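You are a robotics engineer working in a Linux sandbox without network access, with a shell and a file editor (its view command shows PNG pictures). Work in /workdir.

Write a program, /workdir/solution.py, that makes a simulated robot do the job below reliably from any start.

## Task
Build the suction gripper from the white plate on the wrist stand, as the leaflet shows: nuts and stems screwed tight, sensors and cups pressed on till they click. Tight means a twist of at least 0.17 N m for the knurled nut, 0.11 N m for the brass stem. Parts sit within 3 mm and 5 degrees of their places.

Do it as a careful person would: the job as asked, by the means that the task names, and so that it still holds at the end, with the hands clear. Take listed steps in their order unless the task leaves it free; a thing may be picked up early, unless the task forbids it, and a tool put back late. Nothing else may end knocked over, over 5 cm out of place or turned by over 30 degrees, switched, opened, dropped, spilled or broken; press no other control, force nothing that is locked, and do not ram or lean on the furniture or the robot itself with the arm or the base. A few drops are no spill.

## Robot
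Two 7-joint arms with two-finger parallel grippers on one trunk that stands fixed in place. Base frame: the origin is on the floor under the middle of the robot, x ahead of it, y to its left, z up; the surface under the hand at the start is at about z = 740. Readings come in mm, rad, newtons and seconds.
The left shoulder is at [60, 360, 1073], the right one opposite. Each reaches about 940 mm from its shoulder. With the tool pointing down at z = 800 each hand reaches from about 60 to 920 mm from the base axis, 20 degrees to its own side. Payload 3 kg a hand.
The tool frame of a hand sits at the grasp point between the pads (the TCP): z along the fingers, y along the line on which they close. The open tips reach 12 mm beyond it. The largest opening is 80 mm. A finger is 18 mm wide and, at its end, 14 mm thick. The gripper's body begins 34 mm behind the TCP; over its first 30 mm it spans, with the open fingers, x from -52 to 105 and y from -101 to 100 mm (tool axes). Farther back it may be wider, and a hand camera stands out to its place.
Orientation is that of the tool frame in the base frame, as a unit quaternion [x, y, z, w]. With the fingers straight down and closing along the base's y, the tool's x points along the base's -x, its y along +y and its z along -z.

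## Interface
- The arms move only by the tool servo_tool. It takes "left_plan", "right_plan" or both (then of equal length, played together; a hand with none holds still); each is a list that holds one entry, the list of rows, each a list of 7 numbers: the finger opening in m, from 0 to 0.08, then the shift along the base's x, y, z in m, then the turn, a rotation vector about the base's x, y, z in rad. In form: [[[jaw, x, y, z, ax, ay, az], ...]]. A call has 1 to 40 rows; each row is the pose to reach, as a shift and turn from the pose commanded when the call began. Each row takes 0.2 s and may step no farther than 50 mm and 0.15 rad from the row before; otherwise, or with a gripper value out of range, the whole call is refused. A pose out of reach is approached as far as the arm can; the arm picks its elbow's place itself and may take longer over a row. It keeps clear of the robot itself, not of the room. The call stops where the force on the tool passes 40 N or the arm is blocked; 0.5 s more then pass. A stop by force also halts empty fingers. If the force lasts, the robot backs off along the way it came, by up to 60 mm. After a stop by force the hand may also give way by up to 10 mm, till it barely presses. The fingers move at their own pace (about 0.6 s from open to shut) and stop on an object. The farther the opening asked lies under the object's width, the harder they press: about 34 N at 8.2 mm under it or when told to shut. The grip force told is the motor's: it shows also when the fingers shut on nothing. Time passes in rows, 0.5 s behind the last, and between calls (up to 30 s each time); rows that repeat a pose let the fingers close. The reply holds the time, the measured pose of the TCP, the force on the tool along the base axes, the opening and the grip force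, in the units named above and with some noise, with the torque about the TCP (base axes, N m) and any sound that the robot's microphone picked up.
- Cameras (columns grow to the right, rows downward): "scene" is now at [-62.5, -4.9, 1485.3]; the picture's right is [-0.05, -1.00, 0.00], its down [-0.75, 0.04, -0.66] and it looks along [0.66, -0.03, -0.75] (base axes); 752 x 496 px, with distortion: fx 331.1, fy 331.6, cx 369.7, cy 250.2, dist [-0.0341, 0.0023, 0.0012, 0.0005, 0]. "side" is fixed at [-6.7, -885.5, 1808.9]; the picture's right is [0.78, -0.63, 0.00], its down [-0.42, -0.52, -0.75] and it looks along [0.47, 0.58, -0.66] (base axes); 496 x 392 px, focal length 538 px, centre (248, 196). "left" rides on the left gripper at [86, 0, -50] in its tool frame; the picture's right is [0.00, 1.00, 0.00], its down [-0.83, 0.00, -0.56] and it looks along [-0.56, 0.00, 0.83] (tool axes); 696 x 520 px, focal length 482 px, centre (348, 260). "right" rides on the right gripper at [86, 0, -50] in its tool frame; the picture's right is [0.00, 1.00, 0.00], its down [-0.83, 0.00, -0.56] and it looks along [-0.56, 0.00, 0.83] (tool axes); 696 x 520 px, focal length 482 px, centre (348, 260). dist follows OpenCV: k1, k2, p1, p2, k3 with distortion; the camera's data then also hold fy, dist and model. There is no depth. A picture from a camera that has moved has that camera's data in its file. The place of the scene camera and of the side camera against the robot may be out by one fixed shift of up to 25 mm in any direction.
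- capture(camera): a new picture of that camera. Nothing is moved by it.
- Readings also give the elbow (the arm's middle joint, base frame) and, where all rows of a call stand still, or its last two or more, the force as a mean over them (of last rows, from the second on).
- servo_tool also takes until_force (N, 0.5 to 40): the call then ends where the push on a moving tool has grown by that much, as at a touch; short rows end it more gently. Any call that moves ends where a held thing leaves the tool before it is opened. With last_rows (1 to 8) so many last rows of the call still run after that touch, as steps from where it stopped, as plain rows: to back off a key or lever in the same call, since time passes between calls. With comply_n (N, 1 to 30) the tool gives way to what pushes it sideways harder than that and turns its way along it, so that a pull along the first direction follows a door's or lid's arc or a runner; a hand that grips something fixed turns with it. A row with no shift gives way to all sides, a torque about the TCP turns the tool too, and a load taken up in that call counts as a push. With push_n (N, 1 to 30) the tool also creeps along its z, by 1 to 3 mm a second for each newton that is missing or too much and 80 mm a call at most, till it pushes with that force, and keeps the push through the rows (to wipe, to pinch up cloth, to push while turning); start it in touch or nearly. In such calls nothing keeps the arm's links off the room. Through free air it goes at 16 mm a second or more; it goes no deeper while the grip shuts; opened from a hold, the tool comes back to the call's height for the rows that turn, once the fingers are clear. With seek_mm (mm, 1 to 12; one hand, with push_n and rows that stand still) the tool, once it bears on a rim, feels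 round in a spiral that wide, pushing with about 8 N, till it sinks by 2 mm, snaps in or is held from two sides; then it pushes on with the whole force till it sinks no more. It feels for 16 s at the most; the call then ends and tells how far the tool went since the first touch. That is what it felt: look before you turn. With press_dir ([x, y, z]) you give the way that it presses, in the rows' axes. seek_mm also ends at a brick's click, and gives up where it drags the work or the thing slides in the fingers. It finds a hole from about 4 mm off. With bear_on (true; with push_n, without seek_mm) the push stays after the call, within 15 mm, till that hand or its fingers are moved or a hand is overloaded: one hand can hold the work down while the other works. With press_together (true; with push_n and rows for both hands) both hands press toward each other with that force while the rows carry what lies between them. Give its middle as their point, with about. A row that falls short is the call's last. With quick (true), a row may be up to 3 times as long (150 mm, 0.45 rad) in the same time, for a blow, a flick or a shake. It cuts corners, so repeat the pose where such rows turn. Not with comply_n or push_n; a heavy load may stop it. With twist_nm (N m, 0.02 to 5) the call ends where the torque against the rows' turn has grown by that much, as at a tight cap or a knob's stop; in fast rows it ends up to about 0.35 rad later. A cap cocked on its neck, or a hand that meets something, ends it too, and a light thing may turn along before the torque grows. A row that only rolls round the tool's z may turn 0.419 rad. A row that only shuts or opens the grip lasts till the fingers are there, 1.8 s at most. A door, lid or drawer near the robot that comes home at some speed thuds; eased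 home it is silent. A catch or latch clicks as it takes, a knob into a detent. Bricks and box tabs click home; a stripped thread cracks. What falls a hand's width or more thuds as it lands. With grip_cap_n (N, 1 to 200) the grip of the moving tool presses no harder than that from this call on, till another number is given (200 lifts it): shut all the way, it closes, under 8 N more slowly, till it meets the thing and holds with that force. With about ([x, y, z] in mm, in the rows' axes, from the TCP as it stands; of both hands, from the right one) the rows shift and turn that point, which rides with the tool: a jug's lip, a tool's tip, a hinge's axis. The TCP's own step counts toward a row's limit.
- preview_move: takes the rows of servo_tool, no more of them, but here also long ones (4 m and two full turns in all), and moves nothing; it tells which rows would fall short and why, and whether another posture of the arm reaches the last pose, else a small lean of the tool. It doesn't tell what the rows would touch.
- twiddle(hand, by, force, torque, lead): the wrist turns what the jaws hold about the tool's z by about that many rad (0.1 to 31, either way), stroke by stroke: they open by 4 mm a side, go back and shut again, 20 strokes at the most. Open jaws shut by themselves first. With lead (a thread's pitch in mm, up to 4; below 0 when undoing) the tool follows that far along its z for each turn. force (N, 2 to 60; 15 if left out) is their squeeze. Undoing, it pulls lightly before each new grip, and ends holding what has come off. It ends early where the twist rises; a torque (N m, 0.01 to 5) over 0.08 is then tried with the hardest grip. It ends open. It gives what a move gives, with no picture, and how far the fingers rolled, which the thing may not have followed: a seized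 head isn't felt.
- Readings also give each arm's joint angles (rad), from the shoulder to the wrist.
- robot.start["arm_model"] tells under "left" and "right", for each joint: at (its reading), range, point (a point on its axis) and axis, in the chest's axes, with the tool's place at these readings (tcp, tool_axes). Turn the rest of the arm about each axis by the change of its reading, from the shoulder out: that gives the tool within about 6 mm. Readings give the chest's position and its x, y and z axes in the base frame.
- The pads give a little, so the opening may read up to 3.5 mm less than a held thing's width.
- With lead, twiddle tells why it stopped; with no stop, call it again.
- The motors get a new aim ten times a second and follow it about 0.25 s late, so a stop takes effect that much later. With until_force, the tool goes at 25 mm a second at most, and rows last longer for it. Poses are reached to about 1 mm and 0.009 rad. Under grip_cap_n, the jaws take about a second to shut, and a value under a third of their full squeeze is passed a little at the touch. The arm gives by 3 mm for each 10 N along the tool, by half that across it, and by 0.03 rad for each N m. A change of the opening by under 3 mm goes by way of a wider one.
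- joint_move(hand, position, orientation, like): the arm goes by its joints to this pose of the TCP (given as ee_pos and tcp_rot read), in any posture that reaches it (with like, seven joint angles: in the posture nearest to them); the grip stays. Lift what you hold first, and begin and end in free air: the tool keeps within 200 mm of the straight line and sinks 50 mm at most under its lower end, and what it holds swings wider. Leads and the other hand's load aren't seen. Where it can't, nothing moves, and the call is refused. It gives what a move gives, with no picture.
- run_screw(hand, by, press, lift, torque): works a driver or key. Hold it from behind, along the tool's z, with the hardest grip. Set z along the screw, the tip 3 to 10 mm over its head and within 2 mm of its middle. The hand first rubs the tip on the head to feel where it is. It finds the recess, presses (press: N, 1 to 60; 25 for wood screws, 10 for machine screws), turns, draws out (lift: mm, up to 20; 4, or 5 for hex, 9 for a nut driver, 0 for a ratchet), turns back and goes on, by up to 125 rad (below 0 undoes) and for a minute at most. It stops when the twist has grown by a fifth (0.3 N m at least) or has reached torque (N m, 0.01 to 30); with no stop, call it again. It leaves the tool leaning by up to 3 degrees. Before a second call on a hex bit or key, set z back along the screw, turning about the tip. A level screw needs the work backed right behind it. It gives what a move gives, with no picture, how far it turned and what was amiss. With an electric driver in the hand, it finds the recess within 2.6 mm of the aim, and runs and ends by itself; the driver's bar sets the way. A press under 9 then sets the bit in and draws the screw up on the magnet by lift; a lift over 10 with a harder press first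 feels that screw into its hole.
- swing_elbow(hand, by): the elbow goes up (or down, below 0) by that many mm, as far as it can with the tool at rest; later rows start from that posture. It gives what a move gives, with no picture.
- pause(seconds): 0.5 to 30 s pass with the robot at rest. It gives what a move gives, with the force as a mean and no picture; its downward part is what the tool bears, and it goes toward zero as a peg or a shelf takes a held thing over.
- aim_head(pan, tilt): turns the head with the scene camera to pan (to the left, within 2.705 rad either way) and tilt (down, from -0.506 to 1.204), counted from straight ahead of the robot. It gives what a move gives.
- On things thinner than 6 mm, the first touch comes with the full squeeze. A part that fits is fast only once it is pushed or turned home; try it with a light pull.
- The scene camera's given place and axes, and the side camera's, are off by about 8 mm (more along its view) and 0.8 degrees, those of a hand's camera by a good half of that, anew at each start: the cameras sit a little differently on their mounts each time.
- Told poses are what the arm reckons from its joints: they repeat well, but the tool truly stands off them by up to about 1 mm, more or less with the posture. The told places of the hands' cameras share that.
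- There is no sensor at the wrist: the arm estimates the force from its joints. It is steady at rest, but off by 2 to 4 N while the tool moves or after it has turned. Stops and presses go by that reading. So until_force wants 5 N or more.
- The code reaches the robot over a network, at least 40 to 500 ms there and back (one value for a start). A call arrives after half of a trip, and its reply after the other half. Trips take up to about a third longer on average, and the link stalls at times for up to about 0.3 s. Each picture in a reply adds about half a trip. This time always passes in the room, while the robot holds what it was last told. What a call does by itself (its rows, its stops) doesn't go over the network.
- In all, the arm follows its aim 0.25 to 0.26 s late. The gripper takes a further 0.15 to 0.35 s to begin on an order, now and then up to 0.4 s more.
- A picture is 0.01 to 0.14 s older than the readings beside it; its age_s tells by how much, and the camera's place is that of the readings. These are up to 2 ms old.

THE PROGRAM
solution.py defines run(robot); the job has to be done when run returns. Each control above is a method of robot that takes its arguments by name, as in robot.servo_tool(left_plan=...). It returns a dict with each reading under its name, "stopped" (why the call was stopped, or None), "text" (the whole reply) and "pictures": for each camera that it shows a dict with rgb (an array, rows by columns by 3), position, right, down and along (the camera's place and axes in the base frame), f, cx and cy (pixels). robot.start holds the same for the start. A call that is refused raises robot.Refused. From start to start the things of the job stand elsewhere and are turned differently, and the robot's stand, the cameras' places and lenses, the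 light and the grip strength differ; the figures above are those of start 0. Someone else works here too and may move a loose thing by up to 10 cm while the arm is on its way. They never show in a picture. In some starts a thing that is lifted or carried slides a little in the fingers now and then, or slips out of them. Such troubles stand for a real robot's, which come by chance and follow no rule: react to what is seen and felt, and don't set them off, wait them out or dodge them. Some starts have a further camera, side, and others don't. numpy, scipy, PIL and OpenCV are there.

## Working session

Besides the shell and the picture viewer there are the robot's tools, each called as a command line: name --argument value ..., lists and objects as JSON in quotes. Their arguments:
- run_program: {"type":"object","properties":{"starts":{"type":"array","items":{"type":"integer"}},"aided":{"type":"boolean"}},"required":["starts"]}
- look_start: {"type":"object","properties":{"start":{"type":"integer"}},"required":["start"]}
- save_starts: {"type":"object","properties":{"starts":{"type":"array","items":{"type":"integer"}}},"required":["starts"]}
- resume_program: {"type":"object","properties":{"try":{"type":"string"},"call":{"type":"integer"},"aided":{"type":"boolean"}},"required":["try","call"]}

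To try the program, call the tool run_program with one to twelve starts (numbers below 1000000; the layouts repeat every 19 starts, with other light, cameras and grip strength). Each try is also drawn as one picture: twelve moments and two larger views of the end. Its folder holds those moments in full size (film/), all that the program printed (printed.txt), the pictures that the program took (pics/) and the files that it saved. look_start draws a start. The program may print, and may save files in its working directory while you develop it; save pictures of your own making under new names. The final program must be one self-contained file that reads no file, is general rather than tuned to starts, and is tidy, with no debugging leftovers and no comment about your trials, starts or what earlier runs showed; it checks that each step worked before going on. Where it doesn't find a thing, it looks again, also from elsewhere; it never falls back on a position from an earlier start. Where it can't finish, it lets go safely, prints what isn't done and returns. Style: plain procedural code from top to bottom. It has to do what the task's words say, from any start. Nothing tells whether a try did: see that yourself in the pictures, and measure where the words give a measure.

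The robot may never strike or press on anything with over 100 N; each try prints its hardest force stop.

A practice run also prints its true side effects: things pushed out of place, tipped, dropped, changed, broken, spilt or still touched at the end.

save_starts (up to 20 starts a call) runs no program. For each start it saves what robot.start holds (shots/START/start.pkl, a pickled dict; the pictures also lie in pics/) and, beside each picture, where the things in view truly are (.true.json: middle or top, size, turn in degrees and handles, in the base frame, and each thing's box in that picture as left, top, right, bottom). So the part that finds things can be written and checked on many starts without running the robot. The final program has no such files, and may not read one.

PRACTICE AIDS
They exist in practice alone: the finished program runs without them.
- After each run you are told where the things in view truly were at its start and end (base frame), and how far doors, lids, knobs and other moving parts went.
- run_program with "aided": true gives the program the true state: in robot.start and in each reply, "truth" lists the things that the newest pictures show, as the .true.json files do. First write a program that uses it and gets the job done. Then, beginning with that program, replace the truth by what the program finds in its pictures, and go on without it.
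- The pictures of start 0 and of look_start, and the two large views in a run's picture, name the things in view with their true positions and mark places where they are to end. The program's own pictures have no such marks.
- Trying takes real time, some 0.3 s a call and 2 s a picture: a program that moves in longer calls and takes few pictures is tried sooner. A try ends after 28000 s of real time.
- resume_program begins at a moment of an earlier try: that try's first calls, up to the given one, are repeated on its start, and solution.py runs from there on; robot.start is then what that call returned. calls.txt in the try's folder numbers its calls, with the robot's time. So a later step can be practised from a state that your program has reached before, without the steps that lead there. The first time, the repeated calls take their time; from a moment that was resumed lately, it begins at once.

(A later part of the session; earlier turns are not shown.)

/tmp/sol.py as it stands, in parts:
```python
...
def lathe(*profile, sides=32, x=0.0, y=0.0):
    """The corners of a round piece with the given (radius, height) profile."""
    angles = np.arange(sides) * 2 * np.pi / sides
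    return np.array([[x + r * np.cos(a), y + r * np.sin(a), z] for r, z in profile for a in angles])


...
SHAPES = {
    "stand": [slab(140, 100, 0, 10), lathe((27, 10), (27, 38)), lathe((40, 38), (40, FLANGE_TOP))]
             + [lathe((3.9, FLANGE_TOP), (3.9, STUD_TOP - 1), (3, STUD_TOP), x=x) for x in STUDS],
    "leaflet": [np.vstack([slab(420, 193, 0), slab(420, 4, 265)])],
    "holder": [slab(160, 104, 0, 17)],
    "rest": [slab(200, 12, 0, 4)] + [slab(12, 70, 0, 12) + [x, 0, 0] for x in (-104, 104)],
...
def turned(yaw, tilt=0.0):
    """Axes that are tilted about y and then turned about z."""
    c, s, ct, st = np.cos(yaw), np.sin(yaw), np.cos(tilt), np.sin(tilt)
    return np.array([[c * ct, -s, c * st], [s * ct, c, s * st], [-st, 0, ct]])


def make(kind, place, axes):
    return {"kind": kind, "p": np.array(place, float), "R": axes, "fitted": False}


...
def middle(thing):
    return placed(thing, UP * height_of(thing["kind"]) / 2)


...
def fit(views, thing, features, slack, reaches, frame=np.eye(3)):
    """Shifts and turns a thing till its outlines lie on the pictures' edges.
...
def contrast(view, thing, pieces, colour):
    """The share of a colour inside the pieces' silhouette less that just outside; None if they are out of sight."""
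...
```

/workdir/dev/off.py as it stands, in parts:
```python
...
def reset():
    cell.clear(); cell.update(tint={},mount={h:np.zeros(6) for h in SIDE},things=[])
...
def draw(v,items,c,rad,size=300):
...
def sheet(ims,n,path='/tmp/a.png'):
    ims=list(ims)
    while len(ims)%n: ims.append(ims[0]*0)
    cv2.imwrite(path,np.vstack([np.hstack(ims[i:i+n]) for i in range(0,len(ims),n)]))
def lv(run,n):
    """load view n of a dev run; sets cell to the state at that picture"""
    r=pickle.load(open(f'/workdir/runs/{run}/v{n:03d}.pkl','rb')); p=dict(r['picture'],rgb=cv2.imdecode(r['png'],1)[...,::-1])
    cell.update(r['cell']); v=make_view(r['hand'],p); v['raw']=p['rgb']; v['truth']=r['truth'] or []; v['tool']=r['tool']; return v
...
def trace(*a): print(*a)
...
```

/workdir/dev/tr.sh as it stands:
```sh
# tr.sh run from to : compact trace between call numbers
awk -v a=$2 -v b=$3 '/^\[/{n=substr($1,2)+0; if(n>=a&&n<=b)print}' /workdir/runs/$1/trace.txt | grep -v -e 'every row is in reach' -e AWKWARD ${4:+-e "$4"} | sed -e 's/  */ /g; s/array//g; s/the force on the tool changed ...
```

View /workdir/start0/pics/000_scene.png

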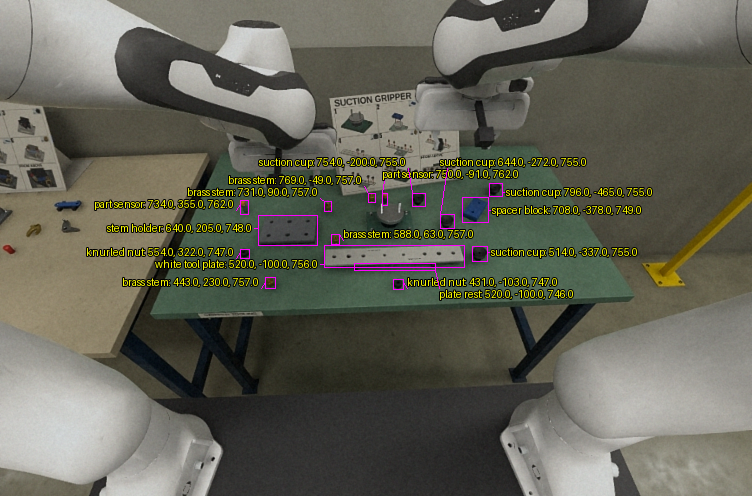

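```bash
cd /workdir/dev; grep '\] X ' ../runs/013_start0/trace.txt | cut -c1-230 | sed -e 's/  */ /g'; echo; W=170 bash tr.sh 012_start0 100 193 | head -90
```

```text
[197 439s p49] X ('twiddle', {'by': 6, 'force': 15, 'torque': 0.15, 'lead': 1.25}, 14) yaw 2.21 z 831.1 Tz 0.11 open 37.6 0.2 ['fingers rolled: 0.314', 'strokes: 2', 'stopped: the twist at the wrist rose to the torque asked for']
[201 467s p49] X ('twiddle', {'by': 6, 'force': 15, 'torque': 0.25, 'lead': 1.25}, 24) yaw -0.2 z 832.5 Tz 0.29 open 37.6 0.1 ['fingers rolled: 6.004', 'strokes: 3']
[205 490s p49] X ('twiddle', {'by': 6, 'force': 15, 'torque': 0.4, 'lead': 1.25}, 18) yaw 0.47 z 831.3 Tz 0.28 open 38.2 0.1 ['fingers rolled: 1.833', 'strokes: 3', 'stopped: the twist at the wrist rose to the torque asked for']
[211 499s p49] X nut cap 0 limit 0.05 turned 0.05 True Tz -0.17 0.11 0.12 open 33.7 []
[217 505s p49] X nut cap 0 limit 0.1 turned 0.12 True Tz -0.01 0.03 0.06 open 33.7 []
[223 516s p49] X nut cap 0 limit 0.15 turned 1.0 True Tz 0.16 0.05 0.11 open 33.7 []
[230 525s p49] X nut cap 12 limit 0.15 turned 0.02 True Tz -0.01 0.02 0.03 open 24.3 []
[237 540s p49] X nut cap 12 limit 0.25 turned 1.1 False Tz 0.05 0.03 0.02 open 23.5 []
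[244 552s p49] X nut cap 12 limit 0.35 turned 0.68 True Tz -0.09 0.07 0.1 open 24.1 []
[251 563s p49] X nut cap 20 limit 0.25 turned 0.41 True Tz -0.07 0.03 0.07 open 22.4 []
[258 574s p49] X nut cap 20 limit 0.35 turned 0.43 True Tz 0.04 -0.02 0.09 open 22.4 []
[265 588s p49] X nut cap 20 limit 0.5 turned 1.1 False Tz 0.09 0.05 -0.01 open 23.6 []
[272 599s p49] X nut cap 200 limit 0.35 turned 0.48 True Tz -0.02 -0.29 -0.06 open 22.3 []
[279 610s p49] X nut cap 200 limit 0.5 turned 0.57 True Tz -0.05 -0.06 -0.02 open 22.3 []
[286 623s p49] X nut cap 200 limit 0.7 turned 1.1 False Tz -0.03 0.37 0.2 open 23.5 []
[293 637s p49] X nut cap 200 limit 1.0 turned 1.11 False Tz -0.03 0.23 0.26 open 23.1 []
[297 662s p49] X ('twiddle', {'by': 6, 'force': 15, 'torque': 1.0, 'lead': 1.25}, 22) yaw -0.15 z 831.7 Tz 0.39 open 36.0 0.1 ['fingers rolled: 6.004', 'strokes: 3']
[323 746s p54] X ('twiddle', {'by': 12, 'force': 8, 'lead': 1.25}, 50) yaw -1.38 z 832.8 Tz 0.01 open 29.8 0.1 ['fingers rolled: 12.008', 'strokes: 5']
[324 802s p54] X ('twiddle', {'by': 12, 'force': 8, 'lead': 1.25}, 55) yaw -2.72 z 832.7 Tz -0.5 open 30.6 0.1 ['fingers rolled: 4.136', 'strokes: 6', 'stopped: it turns too hard, or the strokes slip, at about 0.71 N m']
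[328 817s p54] X ('twiddle', {'by': 6, 'force': 15, 'torque': 0.15, 'lead': 1.25}, 12) yaw 2.43 z 832.9 Tz -0.45 open 32.0 0.1 ['fingers rolled: 0.017', 'strokes: 2', 'stopped: the twist at the wrist rose to the torque asked for']
[332 861s p54] X ('twiddle', {'by': 6, 'force': 15, 'torque': 0.25, 'lead': 1.25}, 40) yaw 0.51 z 832.9 Tz -0.29 open 32.1 0.1 ['fingers rolled: 5.812', 'strokes: 5', 'stopped: the twist at the wrist rose to the torque asked for']
[336 888s p54] X ('twiddle', {'by': 6, 'force': 15, 'torque': 0.4, 'lead': 1.25}, 23) yaw -0.41 z 832.8 Tz 0.0 open 31.5 0.1 ['fingers rolled: 6.004', 'strokes: 3']
[342 898s p54] X stem cap 0 limit 0.05 turned 0.66 True Tz -0.29 -0.12 -0.12 open 30.4 []
[348 906s p54] X stem cap 0 limit 0.1 turned 0.25 True Tz -0.09 0.05 0.06 open 30.4 []
[354 913s p54] X stem cap 0 limit 0.15 turned 0.12 True Tz -0.14 0.29 0.27 open 30.4 []
[361 921s p54] X stem cap 12 limit 0.15 turned 0.02 True Tz 0.08 -0.03 0.03 open 21.2 []
[368 930s p54] X stem cap 12 limit 0.25 turned 0.03 True Tz -0.09 0.11 0.15 open 21.2 []
[375 944s p54] X stem cap 12 limit 0.35 turned 1.1 False Tz 0.18 0.2 -0.01 open 21.1 []
[382 955s p54] X stem cap 20 limit 0.25 turned 0.3 True Tz -0.01 0.06 0.16 open 20.7 []
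[389 963s p54] X stem cap 20 limit 0.35 turned 0.08 True Tz -0.1 0.12 0.19 open 20.7 []
[396 976s p54] X stem cap 20 limit 0.5 turned 0.74 True Tz -0.02 0.2 0.33 open 18.4 []
[403 988s p54] X stem cap 200 limit 0.35 turned 0.67 True Tz 0.18 -0.05 0.07 open 18.0 []
[410 1000s p54] X stem cap 200 limit 0.5 turned 0.73 True Tz -0.03 -0.05 0.04 open 18.2 []
[417 1012s p54] X stem cap 200 limit 0.7 turned 0.7 True Tz -0.03 0.08 0.03 open 18.4 []
[424 1025s p54] X stem cap 200 limit 1.0 turned 1.1 False Tz 0.04 0.36 0.03 open 20.7 []
[428 1050s p54] X ('twiddle', {'by': 6, 'force': 15, 'torque': 1.0, 'lead': 1.25}, 21) yaw -0.43 z 833.1 Tz 0.36 open 32.1 0.0 ['fingers rolled: 6.004', 'strokes: 3']

[100 174s p29] R 3 [436. -251.7 820.] off [-0.11 0.04 -0.2] 0.0 F [1.4 -2. -0.7] Tz 0.02 open 49.1 0.0 
[102 174s p29] PLAN ('right', 'sensor(750.2,-92.7,740.0 y0.0 t0 s0.74)', ([750.17, -92.66, 772. , 0.79, 0.]), ([436. , 54. , 772. , 0.79, 0.]))
[104 180s p29] R 13 [778.1 -64.5 881.6] off [0.36 0.12 0.4] 0.004 F [2.1 -2.3 -1.5] Tz -0.07 open 28.1 0.1 
[107 182s p30] R 5 [749.9 -92.5 821.8] off [0.27 -0.16 0.2] 0.002 F [2.6 -0.4 0.1] Tz -0.01 open 28.1 0.1 
[108 182s p31] INSPECT right sensor(750.2,-92.7,740.0 y0.0 t0 s0.74) -> sensor(751.0,-91.3,739.9 y0.0 t0 s0.85) last view 0.86 [0.14 0.1 -0.]
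[110 182s p31] PLAN ('right', 'sensor(751.0,-91.3,739.9 y0.0 t0 s0.85)', ([751.01, -91.26, 771.87, 0.79, 0.]), ([436. , 54. , 772. , 0.79, 0.]))
[111 186s p31] R 2 [750.6 -91.6 807.7] off [0.41 0.34 0.17] 0.004 F [3.6 -1.2 0.6] Tz -0.05 open 28.1 0.0 
[112 188s p31] R 2 {'until_force': 12} [750.8 -91.2 772.] off [0.21 -0.06 -0.13] 0.002 F [-0.6 1.6 -1.2] Tz 0.06 open 28.1 0.0 
[113 189s p31] R 1 {'grip_cap_n': 200} [750.8 -91.3 772.1] off [0.15 0.06 -0.19] 0.001 F [-0.6 1.7 -1.2] Tz 0.04 open 15.0 34.2 
[113 189s p31] GRASP right sensor(751.0,-91.3,739.9 y0.0 t0 s0.85) [751.01 -91.26 771.87 0.79 0.] load [-0.16 -0. 32.13] opening 15.0
[114 191s p31] R 4 [751.2 -91.7 826.7] off [-0.19 0.44 0.17] 0.003 F [-0.6 0.3 -1.5] Tz -0.02 open 15.0 34.2 
[115 195s p31] R 15 [436.1 54.1 802.] off [-0.1 -0.1 0.] 0.002 F [-0.4 0. -1.8] Tz 0.06 open 15.0 34.2 
[116 195s p32] LOAD sensor [-0.16 -0. 32.13] -> [-0.28 -0.23 31.8] share 0.92
[117 196s p32] R 2 [436.5 54.1 784.1] off [-0.5 -0.1 -0.1] 0.002 F [-2.8 0.7 -4.1] Tz 0.1 open 15.0 34.4 
[118 198s p32] R 6 {'until_force': 7} [436.5 54.1 771.7] off [-0.5 -0.1 -0.7] 0.002 F [1. -0.7 4.3] Tz -0.09 open 15.0 33.7 
[118 198s p32] PUT right sensor(436.9,54.2,740.0 y-0.1 t0 s0.00) [436. 54. 772. 0.79 0.]
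[119 200s p32] R 1 [436.2 54.2 770.8] off [-0.05 -0.17 0.41] 0.002 F [2.1 -1.1 2.] Tz -0.05 open 28.1 0.2 
[120 201s p32] R 3 [436. 54.3 825.9] off [0.13 -0.26 0.19] 0.001 F [1. 0.1 1.4] Tz -0.12 open 28.1 0.0 
[122 201s p32] PLAN ('right', 'stem(769.9,-50.2,740.0 y33.8 t0 s0.74)', ([769.95, -50.2 , 762. , -0.19, 0.22]), ([436. , -36. , 762. , 0.33, 0.22]))
[124 207s p32] R 13 [784.9 -52.9 878.3] off [-0.21 -0.21 -0.22] 0.003 F [1.2 -4.4 3.6] Tz 0.12 open 33.0 0.1 
[127 209s p33] R 5 [759.3 -47.6 810.9] off [-0.06 -0.49 -0.11] 0.004 F [0.8 -1.6 4.3] Tz 0.02 open 33.0 0.1 
[128 209s p34] INSPECT right stem(769.9,-50.2,740.0 y33.8 t0 s0.74) -> stem(769.8,-49.3,739.9 y43.4 t0 s0.76) last view 0.67 [0.25 -0.03 -0.]
[130 209s p34] PLAN ('right', 'stem(769.8,-49.3,739.9 y43.4 t0 s0.76)', ([769.83, -49.25, 761.94, -0.29, 0.22]), ([436. , -36. , 762. , 0.23, 0.22]))
[131 213s p34] R 4 [758.4 -45.3 815.6] off [-0.07 -0.52 0.02] 0.003 F [0.4 -1.6 5.6] Tz 0.0 open 33.0 0.1 
[132 214s p34] R 2 [762.6 -47.2 797.] off [-0.3 0.19 0.08] 0.003 F [1. -3.3 5.1] Tz 0.16 open 33.0 0.1 
[133 216s p34] R 2 {'until_force': 12} [769.5 -49. 761.6] off [0.33 -0.25 0.34] 0.003 F [-0.4 -0.6 -1.] Tz 0.02 open 33.0 0.1 
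[134 218s p34] R 1 {'grip_cap_n': 200} [769.5 -49. 761.6] off [0.23 -0.18 0.24] 0.002 F [-1.1 -0.2 -0.6] Tz 0.02 open 18.4 34.0 
[134 218s p34] GRASP right stem(769.8,-49.3,739.9 y43.4 t0 s0.76) [769.83 -49.25 761.94 -0.29 0.22] load [4.33 -0. 21.22] opening 18.4
[135 220s p34] R 6 [758.6 -45.8 815.3] off [-0.27 -0.02 0.32] 0.003 F [-1.1 0.8 -1.4] Tz -0.08 open 18.4 34.0 
[136 223s p34] R 15 [435.5 -36.4 792.1] off [0.5 0.4 -0.1] 0.005 F [-0.4 0.1 0.1] Tz -0.13 open 18.4 34.3 
[137 223s p35] LOAD stem [4.33 -0. 21.22] -> [4.05 -0.23 21.24] share 0.64
[138 225s p35] R 2 [436.1 -36.5 773.8] off [-0.1 0.5 0.2] 0.004 F [-1.2 1.9 -1.7] Tz -0.09 open 18.4 34.4 
[139 227s p35] R 6 {'until_force': 7} [436.3 -36.1 761.5] off [-0.3 0.1 -0.5] 0.004 F [2.1 1.4 -1.] Tz 0.01 open 18.4 34.5 
[139 227s p35] PUT right stem(437.1,-36.1,740.0 y73.1 t0 s0.00) [436. -36. 762. 0.23 0.22]
[140 228s p35] R 1 [436.3 -36. 761.5] off [-0.21 -0.03 -0.35] 0.004 F [2.6 1.4 -0.8] Tz -0.03 open 33.3 0.1 
[141 229s p35] R 3 [424.5 -39.1 814.7] off [-0.11 0.26 0.21] 0.003 F [1.6 -0.3 -0.2] Tz -0.11 open 33.3 0.0 
[143 235s p35] R 17 [660.9 -60.3 954.8] off [-0.28 -0.05 0.2] 0.003 F [1.5 2.9 -3.4] Tz -0.42 open 70.4 0.1 
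[145 237s p36] R 5 [659.9 -100.2 895.3] off [1.02 -0.15 -0.3] 0.003 F [2.4 2.4 -3.3] Tz -0.25 open 70.4 0.0 
[146 237s p37] SEAT spacer(660.7,-99.5,788.7 y89.7 t0 s0.00) 0.66
[148 242s p37] R 20 [741.3 -401.7 865.2] off [-0.03 -0.41 -0.2] 0.003 F [-1.6 -2.6 2.4] Tz 0.05 open 70.4 0.0 
[150 244s p38] R 5 [708.8 -377.8 805.4] off [0.45 -0.33 -0.4] 0.003 F [-0.3 -2.4 3.2] Tz 0.16 open 70.4 0.0 
[151 244s p39] INSPECT right spacer(709.3,-378.1,740.0 y143.2 t0 s0.86) -> spacer(708.2,-378.5,739.5 y143.2 t0 s0.86) last view 0.59 [0.98 -0.72 -0.]
[153 246s p39] R 2 [708.3 -378.8 790.7] off [-0.13 0.34 -0.19] 0.003 F [-0.9 -1.3 2.7] Tz -0.05 open 70.4 0.0 
[154 248s p39] R 2 {'until_force': 12} [708.3 -378.4 754.4] off [-0.13 -0.06 0.11] 0.004 F [-0.7 0.7 0.5] Tz 0.12 open 70.4 0.0 
[155 250s p39] R 1 {'grip_cap_n': 200} [708.2 -378.3 754.3] off [0.01 -0.14 0.18] 0.003 F [-0.3 0.9 -0.6] Tz 0.18 open 47.8 34.0 
[155 250s p39] GRASP right spacer(708.2,-378.5,739.5 y143.2 t0 s0.86) [708.17 -378.46 754.51 -0.64 0.] load [0.05 -0. 14.89] opening 47.8
[156 252s p39] R 4 [708.4 -378.4 810.2] off [-0.23 -0.06 -0.69] 0.004 F [0.9 -1.7 -5.] Tz 0.1 open 47.8 34.6 
[157 257s p39] R 21 [661.3 -100.5 864.6] off [-0.38 0.15 0.4] 0.004 F [3.7 3.8 -8.4] Tz -0.2 open 47.8 33.6 
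[158 257s p40] LOAD spacer [0.05 -0. 14.89] -> [0.89 -0.1 14.57] share 0.75
[159 258s p40] R 3 [661.2 -98.7 845.4] off [-0.6 0.06 -0.16] 0.008 F [3. 6.4 -7.1] Tz -0.24 open 47.8 34.3 
[160 260s p40] R 12 {'until_force': 8} [660.8 -99.1 841.7] off [-0.2 0.46 -39.96] 0.008 F [-0.8 -1. 0.7] Tz -0.1 open 47.8 33.8 ["stopped in row 3 (right hand): touch
[160 260s p40] TOUCH spacer [0.18 -0.48 38.46]
[161 262s p40] R 6 {'push_n': 8} [660.8 -98.9 830.2] off [0. -0.2 11.5] 0.002 F [-0.8 -1.2 -1.6] Tz 0.15 open 47.8 33.8 
[161 262s p40] PUSHED spacer [0.2 -0.26 26.96]
[162 280s p40] R 6 {'push_n': 8, 'seek_mm': 4} [660.2 -98.8 804.1] off [0.6 -0.1 26.1] 0.012 F [-0.1 -9.5 6.3] Tz 0.14 open 47.8 33.9 ['the right tool went since the firs
[162 280s p40] SOUGHT spacer [-0.47 -0.18 0.86]
[163 282s p40] R 1 [660. -98.9 804.1] off [0.2 0.1 0.] 0.004 F [-0.8 -1.5 -0.8] Tz 0.07 open 69.9 0.0 
[164 283s p40] R 3 [658.5 -93.9 857.3] off [1.64 -4.85 1.8] 0.004 F [-0.5 -1.4 0.2] Tz -0.03 open 69.9 0.1 
[165 286s p40] R 6 [660.2 -59.9 953.9] off [0.42 -0.45 1.1] 0.007 F [0.1 -0.2 -0.6] Tz 0.11 open 69.9 0.1 
[167 288s p41] R 5 [661. -100.3 894.3] off [-0.08 -0.05 0.7] 0.003 F [-0.9 -1.5 0.1] Tz 0.12 open 69.9 0.0 
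[168 288s p42] ON SEAT spacer(660.1,-99.0,789.5 y89.5 t0 s0.66) off [-0.64 0.52 0.85]
[168 288s p42] STEP ('plate', 0) cpu 44
[170 290s p42] R 5 [659.8 -60.4 966.9] off [0.82 0.05 0.1] 0.003 F [-1. -2.2 0.6] Tz 0.11 open 77.9 0.1 
[172 292s p43] R 5 [661.5 -100.5 906.6] off [-0.58 0.15 0.4] 0.003 F [1.1 -3.5 0.5] Tz 0.16 open 77.9 0.0 
[173 292s p44] SEAT plate(660.7,-99.3,806.4 y89.9 t0 s0.00) 0.54
[175 295s p44] R 7 [520.9 -60.3 870.4] off [0.22 0.16 0.6] 0.005 F [-0.4 -2.1 -0.7] Tz -0.09 open 77.9 0.0 
[177 297s p45] R 5 [521.1 -100.1 810.8] off [0.06 -0.04 0.2] 0.005 F [0.9 -1.6 -0.3] Tz -0.14 open 77.9 0.1 
[178 297s p46] INSPECT right plate(521.2,-100.1,752.0 y90.1 t0 s0.92) -> plate(520.3,-99.4,751.4 y89.9 t0 s0.92) last view 0.95 [-0.06 -0.04 -0.]
[180 299s p46] R 2 [520.2 -99. 796.5] off [0.08 -0.45 -0.06] 0.003 F [1.1 -1.2 2.1] Tz 0.09 open 77.9 0.1 
[181 301s p46] R 2 {'until_force': 12} [520.3 -99.1 760.3] off [-0.02 -0.35 0.14] 0.003 F [-1.4 -0.4 -2.4] Tz -0.05 open 77.9 0.1 
[182 303s p46] R 1 {'grip_cap_n': 200} [520.2 -99.2 760.4] off [0.08 -0.14 -0.] 0.002 F [-1.6 -0.3 -2.] Tz 0.02 open 55.8 34.1 
[182 303s p46] GRASP right plate(520.3,-99.4,751.4 y89.9 t0 s0.92) [520.28 -99.45 760.44 1.57 0.] load [0.31 0. 8.86] opening 55.8
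[183 305s p46] R 4 [520.2 -99.8 815.2] off [0.08 0.35 0.24] 0.002 F [-2.5 0. -7.1] Tz -0.09 open 55.8 33.6 
[184 307s p46] R 7 [661.6 -100.8 858.6] off [-0.68 0.45 0.4] 0.004 F [-2. -1. -8.4] Tz -0.07 open 55.8 34.4 
[185 307s p47] LOAD plate [0.31 0. 8.86] -> [-0.04 0.08 9.32] share 0.86
[186 308s p47] R 3 [660.7 -98.9 839.6] off [0.03 -0.42 0.11] 0.005 F [-2. -1. -7.2] Tz -0.06 open 55.8 34.1 
[187 311s p47] R 8 {'until_force': 8} [660.8 -99.5 816.5] off [-0.07 0.18 -2.29] 0.004 F [1.3 0.2 0.9] Tz -0.07 open 55.8 33.9 
[187 311s p47] TOUCH plate [0.08 -0.2 0.79]
[188 313s p47] R 1 [660.6 -99.6 816.5] off [0.2 0.1 0.] 0.0 F [1.5 1.5 -0.2] Tz 0.06 open 77.9 0.1 
[189 314s p47] R 3 [660.6 -100. 870.] off [0.14 0.55 1.5] 0.001 F [2.2 -0.1 -0.4] Tz 0.08 open 77.9 0.1 
[190 316s p47] R 6 [659.9 -60.2 965.4] off [0.72 -0.15 1.6] 0.003 F [0.4 0.2 0.3] Tz 0.06 open 77.9 0.0 
[192 318s p48] R 5 [661. -99.7 905.1] off [-0.08 -0.65 1.9] 0.003 F [0.6 0.9 -0.2] Tz 0.14 open 77.9 0.0 
[193 318s p49] ON SEAT plate(661.0,-100.5,808.1 y90.0 t0 s0.79) off [0.3 -1.23 1.73]
[193 318s p49] STEP ('nut', -26) cpu 45
```

```bash
cd /workdir/dev; W=190 bash tr.sh 012_start0 204 262 ; W=190 bash tr.sh 012_start0 585 680 | head -60
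```

```text
[205 330s p53] R 2 [431.4 -102.4 790.7] off [0.8 -0.03 -0.47] 0.003 F [-0.6 -0.7 3.7] Tz 0.2 open 36.4 0.1 
[206 333s p53] R 2 {'until_force': 12} [432.1 -102.5 754.4] off [0.1 0.07 -0.17] 0.006 F [0.1 -0.5 -2.2] Tz 0.04 open 36.4 0.1 
[207 334s p53] R 1 {'grip_cap_n': 200} [432.2 -102.6 754.4] off [-0.03 0.15 -0.12] 0.004 F [0.2 -0.8 -2.2] Tz 0.04 open 22.4 33.5 
[207 334s p53] GRASP right nut(432.2,-102.4,739.2 y0.0 t0 s0.88) [432.2 -102.43 754.23 0.52 0.] load [-0.11 -0. 15.17] opening 22.4
[208 335s p53] R 4 [432.2 -102.3 809.2] off [-0. -0.13 0.03] 0.006 F [0.5 -0.1 -1.8] Tz -0.08 open 22.4 34.0 
[209 339s p53] R 12 [661. -127. 865.2] off [-0.04 0.49 -0.2] 0.007 F [1.1 1.5 -3.7] Tz -0.22 open 22.4 33.9 
[210 339s p54] LOAD nut [-0.11 -0. 15.17] -> [-0.09 -0.38 15.06] share 0.74
[211 340s p54] R 3 [660.4 -125.9 846.9] off [-0.24 -0. 0.14] 0.009 F [1.8 3.4 -3.6] Tz -0.15 open 22.4 33.8 
[212 342s p54] R 8 {'until_force': 8} [660.1 -125.3 838.1] off [0.06 -0.6 -8.56] 0.009 F [0.2 0.1 0.3] Tz -0.03 open 22.3 34.3 ["stopped in row 7 (right hand): touch
[212 342s p54] TOUCH nut [-0. 0.54 7.06]
[213 344s p54] R 6 {'push_n': 6} [660.1 -125.3 838.1] off [0. 0. 0.] 0.003 F [-1.2 -0.9 4.] Tz -0.05 open 22.3 34.2 
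[214 347s p54] R 9 {'twist_nm': 1.2} [660. -126.7 837.3] off [0.1 1.4 0.1] 0.006 F [-6.2 -13.3 12.1] Tz 0.32 open 22.3 33.7 
[215 348s p54] R 1 [659.9 -126.8 837.3] off [0.17 1.08 0.07] 0.003 F [-1.8 -10. 5.] Tz 0.43 open 33.3 0.0 
[216 352s p54] R 15 [659.9 -125.9 836.1] off [0.12 -0.14 2.46] 0.01 F [-0.5 0.9 -0.3] Tz -0.05 open 33.3 0.0 
[217 353s p54] R 2 [660.6 -126.2 837.4] off [-0.06 0.39 0.03] 0.008 F [-0.5 -0.5 0.8] Tz -0.17 open 33.3 0.0 
[218 355s p54] R 1 {'grip_cap_n': 8} [660.5 -125.9 837.5] off [0.06 -0.03 -0.08] 0.006 F [-0.5 -0.4 -0.1] Tz -0.19 open 23.6 8.5 
[219 359s p54] R 15 {'twist_nm': 1.2} [660.2 -126.1 836.5] off [0.34 0.18 -0.27] 0.015 F [-9.5 -12.8 7.4] Tz 0.67 open 23.5 8.2 
[220 361s p54] R 1 [660.5 -125.7 836.6] off [-0.06 -0.27 -0.29] 0.012 F [-4.4 -11.2 6.9] Tz 0.75 open 33.2 0.1 
[220 361s p54] STROKE nut 6.08 8 -0.08
[221 365s p54] R 15 [660.5 -125.3 837.4] off [-0.04 -0.59 0.21] 0.013 F [-0.1 0.2 -0.2] Tz 0.13 open 33.2 0.1 
[222 366s p54] R 2 [661.2 -125.7 836.] off [-0.66 -0.11 0.46] 0.003 F [0.4 1. -0.9] Tz 0.12 open 33.2 0.0 
[223 367s p54] R 1 {'grip_cap_n': 8} [660.7 -125.4 836.] off [0.04 -0.38 0.32] 0.002 F [0.7 1.3 -1.3] Tz 0.11 open 24.1 9.5 
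[224 371s p54] R 15 {'twist_nm': 1.2} [660.6 -125.5 834.8] off [0.13 -0.17 0.22] 0.012 F [-11.1 -11.6 7.2] Tz 0.6 open 24.1 9.0 
[225 373s p54] R 1 [660.7 -125.4 835.] off [-0.01 -0.22 -0.05] 0.008 F [-6.4 -9.9 7.3] Tz 0.67 open 33.2 0.1 
[225 373s p54] STROKE nut 6.08 8 -0.07
[226 376s p54] R 15 [661. -125.1 836.4] off [-0.31 -0.45 -0.22] 0.017 F [0.7 0.3 1.3] Tz -0.08 open 33.2 0.1 
[227 378s p54] R 2 [661.2 -126.6 835.] off [-0.66 0.79 0.49] 0.003 F [-0.3 -0.3 0.8] Tz -0.06 open 33.2 0.1 
[228 379s p54] R 1 {'grip_cap_n': 8} [660.4 -125.9 834.7] off [0.34 -0.15 0.64] 0.004 F [-1.1 -0.2 0.5] Tz -0.09 open 24.3 9.4 
[229 383s p54] R 15 {'twist_nm': 1.2} [660.1 -125.9 833.6] off [0.54 -0.1 0.34] 0.014 F [-5. -9.5 7.3] Tz 0.69 open 24.3 9.9 
[230 384s p54] R 1 [660.9 -125.8 834.2] off [-0.42 -0.17 -0.36] 0.006 F [-4.3 -10.6 7.5] Tz 0.64 open 33.3 0.1 
[230 384s p54] STROKE nut 6.08 8 0.05
[231 388s p54] R 15 [660.8 -126.2 835.2] off [-0.2 0.28 -0.04] 0.01 F [0.4 0.1 1.6] Tz 0.02 open 33.3 0.0 
[232 389s p54] R 2 [661. -126. 834.3] off [-0.46 0.19 0.22] 0.002 F [1.3 0.3 0.5] Tz 0.02 open 33.3 0.1 
[233 391s p54] R 1 {'grip_cap_n': 8} [660.6 -125.7 834.3] off [0.08 -0.17 0.16] 0.004 F [1.1 1.6 0.] Tz 0.07 open 23.5 7.0 
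[234 395s p54] R 15 {'twist_nm': 1.2} [660.2 -125.4 832.7] off [0.46 -0.42 0.5] 0.014 F [-7.9 -8.9 7.5] Tz 0.59 open 22.6 9.8 
[235 396s p54] R 1 [660.4 -125.8 833.7] off [0.12 0.11 -0.65] 0.005 F [-7. -10.7 7.] Tz 0.65 open 32.6 0.1 
[235 396s p54] STROKE nut 6.08 8 -0.06
[236 400s p54] R 15 [660.4 -125.1 835.] off [0.08 -0.63 -0.55] 0.013 F [-3.2 -1.6 -0.4] Tz 0.03 open 32.6 0.1 
[237 401s p54] R 2 [660.4 -126. 833.4] off [0.14 0.19 0.15] 0.0 F [-2.8 -1.1 -0.2] Tz -0.06 open 32.6 0.1 
[238 403s p54] R 1 {'grip_cap_n': 8} [660.3 -126. 833.4] off [0.2 0.13 0.11] 0.0 F [-3.7 -1. -0.5] Tz -0.11 open 24.0 9.4 
[239 407s p54] R 15 {'twist_nm': 1.2} [660.3 -125.8 832.5] off [0.14 -0.11 -0.23] 0.004 F [-5.3 -8.7 8.7] Tz 0.6 open 23.6 9.3 
[240 409s p54] R 1 [660.5 -126. 832.7] off [-0.1 0.12 -0.36] 0.003 F [-4.1 -9.5 9.3] Tz 0.68 open 32.6 0.0 
[240 409s p54] STROKE nut 6.08 8 -0.08
[241 412s p54] R 15 [660.9 -126.2 834.] off [-0.47 0.29 -0.34] 0.009 F [0.4 -0.1 0.4] Tz 0.02 open 32.6 0.0 
[242 413s p54] R 2 [660.8 -126.3 832.8] off [-0.26 0.49 -0.21] 0.007 F [0.9 -1.1 0.3] Tz 0.01 open 32.6 0.0 
[243 415s p54] R 1 {'grip_cap_n': 8} [660.2 -126. 832.6] off [0.42 0.04 0.05] 0.008 F [0.7 -0.9 1.5] Tz 0.11 open 24.3 9.8 
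[244 419s p54] R 15 {'twist_nm': 1.2} [660.1 -125.7 831.5] off [0.39 -0.27 -0.08] 0.004 F [-8.8 -9.8 7.5] Tz 0.55 open 24.1 8.4 
[245 420s p54] R 1 [660.2 -125.7 831.5] off [0.18 -0.19 -0.05] 0.003 F [-4.2 -10.3 7.1] Tz 0.51 open 33.0 0.1 
[245 420s p54] STROKE nut 6.08 8 0.04
[246 422s p54] R 4 [660.1 -125.6 831.] off [0.22 -0.23 0.76] 0.009 F [0.5 -6.2 5.5] Tz 0.44 open 33.0 0.1 
[247 424s p54] R 1 {'grip_cap_n': 24} [659.9 -125.8 831.9] off [0.36 0.04 -0.37] 0.004 F [-6.4 -6.3 8.7] Tz 0.41 open 24.0 19.9 
[248 426s p54] R 3 {'twist_nm': 1.2} [660.8 -126.3 831.8] off [-0.65 0.53 -0.22] 0.004 F [-3.2 -2.1 0.4] Tz -0.13 open 23.6 18.2 
[249 427s p54] R 1 [660.5 -126.6 830.8] off [-0.16 0.67 0.85] 0.003 F [-1.9 -1.9 -0.1] Tz 0.01 open 32.5 0.0 
[249 427s p54] STROKE nut 0.3 24 -0.14
[250 429s p54] R 1 {'grip_cap_n': 24} [660.9 -126.4 832.] off [-0.51 0.27 -0.61] 0.004 F [-1.4 -1.9 0.7] Tz -0.04 open 23.5 20.4 
[251 431s p54] R 3 {'twist_nm': 1.2} [660.8 -126.5 831.9] off [-0.26 0.29 -0.38] 0.008 F [-0.1 -1.1 -1.] Tz 0.13 open 22.4 19.3 
[252 432s p54] R 1 [660.5 -125.7 830.7] off [0.12 -0.6 0.93] 0.004 F [-1.8 -0.2 0.5] Tz 0.04 open 33.3 0.0 
[252 432s p54] STROKE nut 0.3 24 0.09
[253 434s p54] R 1 {'grip_cap_n': 24} [660.1 -125.9 830.8] off [0.48 -0.22 0.55] 0.001 F [-0.4 0.1 0.1] Tz 0.07 open 22.4 20.9 
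[254 436s p54] R 3 {'twist_nm': 1.2} [660.2 -126.1 830.8] off [0.24 0.05 0.33] 0.007 F [-2.6 -1.9 1.7] Tz 0.26 open 23.6 21.8 
[255 438s p54] R 1 [660.2 -126.1 830.8] off [0.17 0.03 0.23] 0.003 F [0.6 -0.8 1.5] Tz 0.09 open 32.6 0.0 
[255 438s p54] STROKE nut 0.3 24 0.17
[256 441s p54] R 14 [660.5 -125.6 833.] off [-0.18 -0.48 -0.9] 0.006 F [5.7 5.2 -4.2] Tz -0.35 open 32.6 0.0 
[257 442s p54] R 2 [660.7 -125.8 831.5] off [-0.16 -0.01 0.49] 0.007 F [5.7 3.6 -3.8] Tz -0.3 open 32.6 0.0 
[258 444s p54] R 1 {'grip_cap_n': 8} [660.4 -125.4 831.6] off [0.19 -0.41 0.24] 0.005 F [4.8 5. -4.1] Tz -0.26 open 22.8 5.1 
[259 448s p54] R 15 {'twist_nm': 1.2} [660.2 -126.7 830.9] off [0.33 1.01 -0.34] 0.008 F [-10.3 -8.3 6.4] Tz 0.25 open 24.0 8.0 
[260 450s p54] R 1 [660.2 -126.7 830.9] off [0.23 0.71 -0.24] 0.008 F [-5.6 -6.9 5.6] Tz 0.31 open 33.0 0.0 
[260 450s p54] STROKE nut 6.08 8 -0.06
[261 452s p54] R 4 [661. -125.1 831.1] off [-0.64 -1.1 -0.07] 0.008 F [-2.2 -3.8 2.9] Tz 0.13 open 33.0 0.0 
[262 454s p54] R 1 {'grip_cap_n': 24} [660.6 -126. 830.7] off [-0.05 0.13 0.35] 0.004 F [-2.6 -3.1 2.8] Tz 0.13 open 23.3 19.5 
[585 1058s p92] R 5 [661.3 -225.9 887.4] off [-0.35 0.39 0.1] 0.003 F [3. 4.4 -4.] Tz 0.03 open 28.2 0.0 
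[586 1058s p93] plate sensor(660.7,-225.0,805.4 y89.9 t0 s0.00)
[586 1058s p93] SEAT sensor(660.5,-225.0,805.4 y89.9 t0 s0.00) 0.99
[588 1061s p93] R 12 [464.9 82.3 882.] off [0.33 0.11 0.] 0.004 F [1.3 3.5 -3.9] Tz -0.01 open 28.2 0.0 
[590 1063s p94] R 5 [437.4 54.6 821.9] off [-0.48 -0.44 0.1] 0.003 F [-1.1 4.5 -3.4] Tz 0.02 open 28.2 0.0 
[591 1063s p95] INSPECT right sensor(436.9,54.2,740.0 y-0.1 t0 s0.00) -> sensor(436.5,54.4,739.4 y-0.1 t0 s0.86) last view 0.78 [-0.03 -0.02 -0.]
[593 1065s p95] R 2 [437. 54.7 807.7] off [-0.46 -0.32 -0.25] 0.002 F [0.8 3.3 -1.9] Tz -0.11 open 28.2 0.0 
[594 1067s p95] R 2 {'until_force': 12} [436.1 54.6 771.4] off [0.44 -0.22 0.05] 0.003 F [0.8 1.7 -1.1] Tz 0.17 open 28.2 0.1 
[595 1069s p95] R 1 {'grip_cap_n': 200} [436.1 54.6 771.4] off [0.31 -0.15 0.03] 0.003 F [0.9 1.5 -1.] Tz 0.18 open 15.0 33.5 
[595 1069s p95] GRASP right sensor(436.5,54.4,739.4 y-0.1 t0 s0.86) [436.54 54.38 771.45 0.78 0.] load [-0.24 -0. 31.95] opening 15.0
[596 1070s p95] R 4 [436.8 53.9 826.6] off [-0.26 0.48 -0.15] 0.004 F [1.6 2.5 -3.2] Tz 0.19 open 15.0 33.9 
[597 1074s p95] R 14 [661.6 -225.1 869.9] off [-0.65 -0.41 0.1] 0.002 F [0.4 1.8 -4.1] Tz 0.06 open 15.0 33.7 
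[598 1074s p96] LOAD sensor [-0.24 -0. 31.95] -> [-0.39 -0.15 31.33] share 0.86
[599 1075s p96] R 3 [660.3 -225.5 851.3] off [0.07 0.07 -0.1] 0.002 F [1.2 3.8 -2.6] Tz 0.07 open 15.0 33.7 
[600 1078s p96] R 8 {'until_force': 8} [660.3 -225. 836.5] off [0.07 -0.43 -1.3] 0.002 F [0.3 0.1 0.6] Tz 0.01 open 15.0 34.2 ['heard: snap', "stopped in row 8 (right hand): touch
[600 1078s p96] TOUCH sensor [-0.12 0.47 -0.2]
[601 1080s p96] R 6 {'push_n': 12} [660.3 -225. 836.5] off [0. 0. 0.] 0.0 F [-5. -2.1 13.] Tz 0.07 open 15.0 33.9 
[601 1080s p96] PRESS 12 [-0.12 0.47 -0.2] heard: snap
[602 1082s p96] R 1 [660.3 -225. 836.5] off [0. 0. 0.] 0.0 F [0.4 -0.5 0.5] Tz 0.01 open 28.1 0.0 
[603 1083s p96] R 3 [660.3 -225.4 885.8] off [-0. 0.32 5.7] 0.001 F [1.1 -1.4 0.3] Tz -0.12 open 28.1 0.0 
[604 1085s p96] R 5 [661.2 -185.1 947.2] off [-0.24 -0.41 0.3] 0.003 F [-0.9 -3.2 -1.6] Tz -0.09 open 28.1 0.1 
[606 1087s p97] R 5 [661.2 -225. 887.5] off [-0.25 -0.51 0.] 0.003 F [2.2 -1.7 0.4] Tz -0.06 open 28.1 0.2 
[607 1087s p98] ON SEAT sensor(660.7,-225.0,804.9 y98.4 t1 s0.87) off [0.23 0.08 -0.45]
[607 1087s p98] STEP ('sensor', 125) cpu 55
[608 1092s p98] R 18 [381. -560.1 1040.] off [-1. 0.1 0.] 0.006 F [-2.6 -7.5 3.1] Tz 0.23 open 28.1 0.0 
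[610 1098s p98] L 20 [661.1 -16. 947.5] off [-0.14 0.49 0.] 0.003 F [-1.4 -1.5 -1.1] Tz 0.08 open 27.9 0.2 
[612 1100s p99] L 5 [660.5 23.8 887.7] off [0.46 0.69 -0.2] 0.004 F [-0.7 -1. -1.2] Tz -0.02 open 27.9 0.0 
[613 1100s p100] plate sensor(660.9,24.6,805.7 y89.7 t0 s0.00)
[613 1100s p100] SEAT sensor(660.9,24.6,805.7 y89.7 t0 s0.00) 0.99
[615 1104s p100] L 15 [775.1 353.9 882.3] off [0.29 -0.19 -0.3] 0.003 F [-2.1 -1.2 -2.8] Tz 0.18 open 27.9 0.1 
[617 1106s p101] L 5 [735.3 353.7 821.6] off [0.09 0.01 0.4] 0.003 F [-3.7 -1.1 -0.4] Tz 0.2 open 27.9 0.1 
[618 1106s p102] INSPECT left sensor(735.4,353.7,740.0 y0.0 t0 s0.80) -> sensor(733.9,355.0,739.9 y0.0 t0 s0.84) last view 0.84 [0.15 0.08 -0.]
[620 1108s p102] L 2 [734.8 355. 808.6] off [-0.87 0.02 -0.69] 0.003 F [-3. 0. -0.7] Tz 0.19 open 27.9 0.0 
[621 1110s p102] L 2 {'until_force': 12} [733.3 354.5 771.9] off [0.63 0.52 0.01] 0.003 F [0. 0.9 -1.2] Tz 0.03 open 27.9 0.1 
[622 1111s p102] L 1 {'grip_cap_n': 200} [733.3 354.4 772.] off [0.44 0.46 -0.09] 0.002 F [0.2 0.4 -1.1] Tz 0.02 open 15.0 34.5 
[622 1111s p102] GRASP left sensor(733.9,355.0,739.9 y0.0 t0 s0.84) [733.93 355.02 771.91 0. 0.] load [-0.57 0. 31.99] opening 15.0
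[623 1113s p102] L 4 [733.9 355.3 826.8] off [0.03 -0.28 0.11] 0.003 F [-0.4 -1.7 -0.5] Tz -0.18 open 15.0 34.1 
[624 1117s p102] L 18 [660.7 24.6 870.2] off [0.26 -0.11 -0.2] 0.007 F [3. -1.1 -2.3] Tz -0.14 open 15.0 34.2 
[625 1117s p103] LOAD sensor [-0.57 0. 31.99] -> [-0.63 0.53 31.24] share 0.81
[626 1119s p103] L 3 [660.7 25. 850.9] off [-0.33 0.27 0.5] 0.007 F [3. -1.4 -1.3] Tz -0.12 open 15.0 34.0 
[627 1121s p103] L 8 {'until_force': 8} [660.8 25.3 836.6] off [-0.43 -0.03 -1.2] 0.006 F [-0.1 0.5 0.2] Tz -0.07 open 15.0 34.0 ['heard: snap', "stopped in row 8 (left hand): touch
[627 1121s p103] TOUCH sensor [0.43 -0.06 -0.29]
[628 1123s p103] L 6 {'push_n': 12} [660.9 25.3 836.6] off [-0.1 0. 0.] 0.002 F [-5. 4.2 11.5] Tz -0.08 open 14.8 33.4 
[628 1123s p103] PRESS 12 [0.57 -0.11 -0.29] heard: snap
[629 1125s p103] L 1 [660.9 25.3 836.6] off [-0.07 0. 0.] 0.001 F [-0.3 1.8 0.1] Tz -0.02 open 27.9 0.0 
[630 1127s p103] L 3 [660.6 25.8 885.6] off [0.25 -0.3 6.] 0.002 F [-0.5 1.5 0.2] Tz -0.01 open 27.9 0.1 
[630 1127s p103] SETBACK the left arm fell short Traceback (most recent call last):
[631 1128s p103] L 1 [660.6 25.8 885.6] off [0. 0. 0.] 0.0 F [-0.3 1.4 0.1] Tz 0.02 open 37.7 0.1 
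[632 1130s p103] L 3 [660.2 25.4 940.5] off [0.4 0.63 0.1] 0.001 F [0.7 0.7 0.9] Tz -0.08 open 37.7 0.1 
[633 1134s p103] L 18 [445. 419.4 1099.] off [0. 0.6 1.] 0.003 F [-4.3 0.3 -0.9] Tz 0.01 open 80.1 0.1 
[635 1136s p104] L 5 [585.4 419.9 1099.7] off [-0.4 0.1 0.3] 0.004 F [-4.1 -0.2 -0.1] Tz 0.11 open 80.1 0.1 
[637 1138s p105] L 4 [714.7 419.7 1099.8] off [0.3 0.3 0.2] 0.005 F [-3.9 1.1 0.] Tz 0.09 open 80.1 0.0 
[639 1140s p106] L 7 [700. 149.5 1099.8] off [0. 0.5 0.2] 0.004 F [-3.1 -1. 0.5] Tz 0.08 open 80.1 0.1 
[641 1142s p107] L 4 [585.1 150.7 1100.4] off [-0.1 -0.7 -0.4] 0.006 F [-3.7 0.5 0.4] Tz 0.11 open 80.1 0.1 
[643 1144s p108] L 5 [444.5 150.4 1099.8] off [0.5 -0.4 0.32] 0.006 F [-3.4 1.6 0.4] Tz 0.23 open 80.1 0.1 
[645 1148s p109] L 14 [379.7 559.8 1040.5] off [0.3 0.2 -0.5] 0.003 F [-2.7 -0.1 1.1] Tz 0.12 open 80.1 0.1 
[646 1151s p109] R 8 [445.4 -419.7 1099.9] off [-0.4 -0.3 0.1] 0.007 F [-1.4 -4.9 2.7] Tz 0.18 open 79.9 0.0 
[648 1153s p110] R 5 [585.7 -420.1 1100.] off [-0.7 0.1 0.] 0.004 F [-2.3 -6. 2.] Tz 0.01 open 79.9 0.0 
[650 1155s p111] R 4 [714.7 -420. 1099.6] off [0.3 0. 0.4] 0.003 F [-3.6 -5.3 0.5] Tz -0.01 open 79.9 0.0 
[652 1158s p112] R 7 [700.4 -151. 1099.9] off [-0.4 1. 0.1] 0.005 F [-2.5 -5.2 2.2] Tz -0.06 open 79.9 0.0 
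```

```bash
cd /workdir/dev; cat > t14.py <<'EOF'
exec(open('off.py').read())
import re
ims=[]
N=SHAPES['stem'][2]
VAR={'full':SHAPES['stem'][1:], 'top':[lathe((10.9,23),(9.9,24),sides=6),N], 'top2':[lathe((10.2,24),sides=6),N],'cham':[lathe((10.9,7),(10.9,23),(9.9,24),sides=6),N]}
for run in ('012_start0','012_start4','012_start9'):
    k=0
    for l in open(f'/workdir/runs/{run}/trace.txt'):
        if '] SEAT stem' in l: s=[float(x) for x in re.search(r'\(([^ ]*) ',l).group(1).split(',')]
        if 'ON SEAT stem' in l:
            n=int(re.search(r' p(\d+)\]',l).group(1)); reset(); V=[lv(run,n-1),lv(run,n)]; k+=1
            out=[]
            for name,P in VAR.items():
                best=max((fit(V,make('stem',s,turned(y)),[(P,'brass'),(P,'rgb')],[2,2,2,.02,.02,.2],(3,1.5,1)) for y in (0,.35,.7)),key=lambda r:r[1])
                out.append(f"{name} {best[0]['p']-s} {best[1]:.2f} {np.mean([contrast(v,best[0],P,'brass') for v in V]):.2f}")
                if name=='top' and k<3: ims+=[draw(v,[(best[0],P)],middle(best[0]),24,330) for v in V]
            print(run,n,*out)
sheet(ims,4)
EOF
python t14.py; W=250 bash tr.sh 012_start4 176 226 | grep -v '\] [LR] '
```

```text
012_start0 70 full [ 0.21  2.12 -2.07] 0.57 0.84 top [ 0.25 -0.25 -0.41] 0.78 0.73 top2 [ 0.19 -0.31 -0.07] 0.52 0.69 cham [ 0.18  2.09 -2.05] 0.63 0.86
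012_start0 77 full [-0.05  1.88 -1.81] 0.60 0.84 top [ 0.11 -1.08  0.35] 0.74 0.75 top2 [ 0.23 -2.72  2.3 ] 0.61 0.71 cham [-0.05  1.69 -1.65] 0.62 0.86
012_start0 84 full [ 0.34  2.13 -1.75] 0.62 0.85 top [ 0.42 -0.77  0.67] 0.74 0.76 top2 [ 0.46 -2.62  2.57] 0.66 0.71 cham [ 0.35  2.02 -1.71] 0.65 0.86
012_start0 91 full [-0.15 -1.78 -2.97] 0.52 0.80 top [ 0.34 -0.05 -1.48] 0.72 0.64 top2 [ 0.21  0.07 -1.12] 0.61 0.60 cham [-0.14 -1.59 -2.4 ] 0.58 0.82
012_start4 98 full [ 0.12  2.83 -3.03] 0.60 0.83 top [ 0.31 -0.34 -0.54] 0.73 0.74 top2 [ 0.37 -2.11  1.21] 0.63 0.71 cham [ 0.15  2.65 -2.86] 0.62 0.85
012_start4 112 full [ 0.17  2.85 -3.03] 0.59 0.84 top [ 0.25 -0.1  -0.74] 0.71 0.75 top2 [ 0.38 -1.65  0.76] 0.60 0.71 cham [ 0.18  2.75 -2.97] 0.63 0.85
012_start9 91 full [ 0.36  2.15 -2.42] 0.62 0.84 top [ 0.23 -0.3  -0.7 ] 0.75 0.74 top2 [ 0.25 -0.21 -0.6 ] 0.53 0.68 cham [ 0.28  2.04 -2.27] 0.64 0.86
012_start9 105 full [ 0.06  2.08 -2.23] 0.63 0.84 top [-0.17 -0.66 -0.34] 0.75 0.74 top2 [-0.   -0.48 -0.18] 0.56 0.71 cham [ 0.    1.94 -2.09] 0.66 0.86
[177 286s p41] LOAD stem [9. 0. 20.23] -> [8.82 -0.03 20.39] share 0.58
[179 289s p41] PUT left stem(436.8,269.3,740.0 y-15.1 t0 s0.00) [436. 270. 762. -1.58 0.44]
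[183 292s p41] PLAN ('left', 'plate(512.8,-78.0,752.0 y90.3 t0 s0.90)', ([520.85, -78. , 761. , -1.57, 0.]), ([524.85, -77.98, 761. , -1.57, 0.]))
[187 299s p43] INSPECT left plate(512.8,-78.0,752.0 y90.3 t0 s0.90) -> plate(511.1,-79.0,751.9 y90.7 t0 s0.90) last view 1.0 [0.11 0.01 0.]
[187 299s p43] PLAN None
[193 305s p45] SEAT spacer(659.0,-2.0,789.0 y90.5 t0 s0.00) 0.67
[200 310s p47] INSPECT left spacer(613.5,-164.8,740.0 y93.7 t0 s0.78) -> spacer(611.7,-166.2,739.7 y94.5 t0 s0.78) last view 0.81 [0.17 0.02 0.]
[204 316s p47] GRASP left spacer(611.7,-166.2,739.7 y94.5 t0 s0.78) [611.7 -166.14 754.67 -1.49 0.] load [-0.83 -0. 15.43] opening 47.9
[207 320s p48] LOAD spacer [-0.83 -0. 15.43] -> [0.49 -0.61 14.73] share 0.67
[209 322s p48] TOUCH spacer [0.3 0.67 39.15]
[210 324s p48] PUSHED spacer [0.38 0.65 39.15]
[211 328s p48] SOUGHT spacer [0.07 2.06 1.75]
[218 335s p50] ON SEAT spacer(659.0,-2.6,788.7 y90.9 t0 s0.66) off [0.01 -0.64 -0.35]
[218 335s p50] STEP ('plate', 0) cpu 57
[218 335s p50] PLAN None
[224 340s p52] SEAT plate(659.1,-1.9,807.0 y90.5 t0 s0.00) 0.57
[224 340s p52] PLAN None
[224 340s p52] SETBACK no plate can be picked up Traceback (most recent call last):
```

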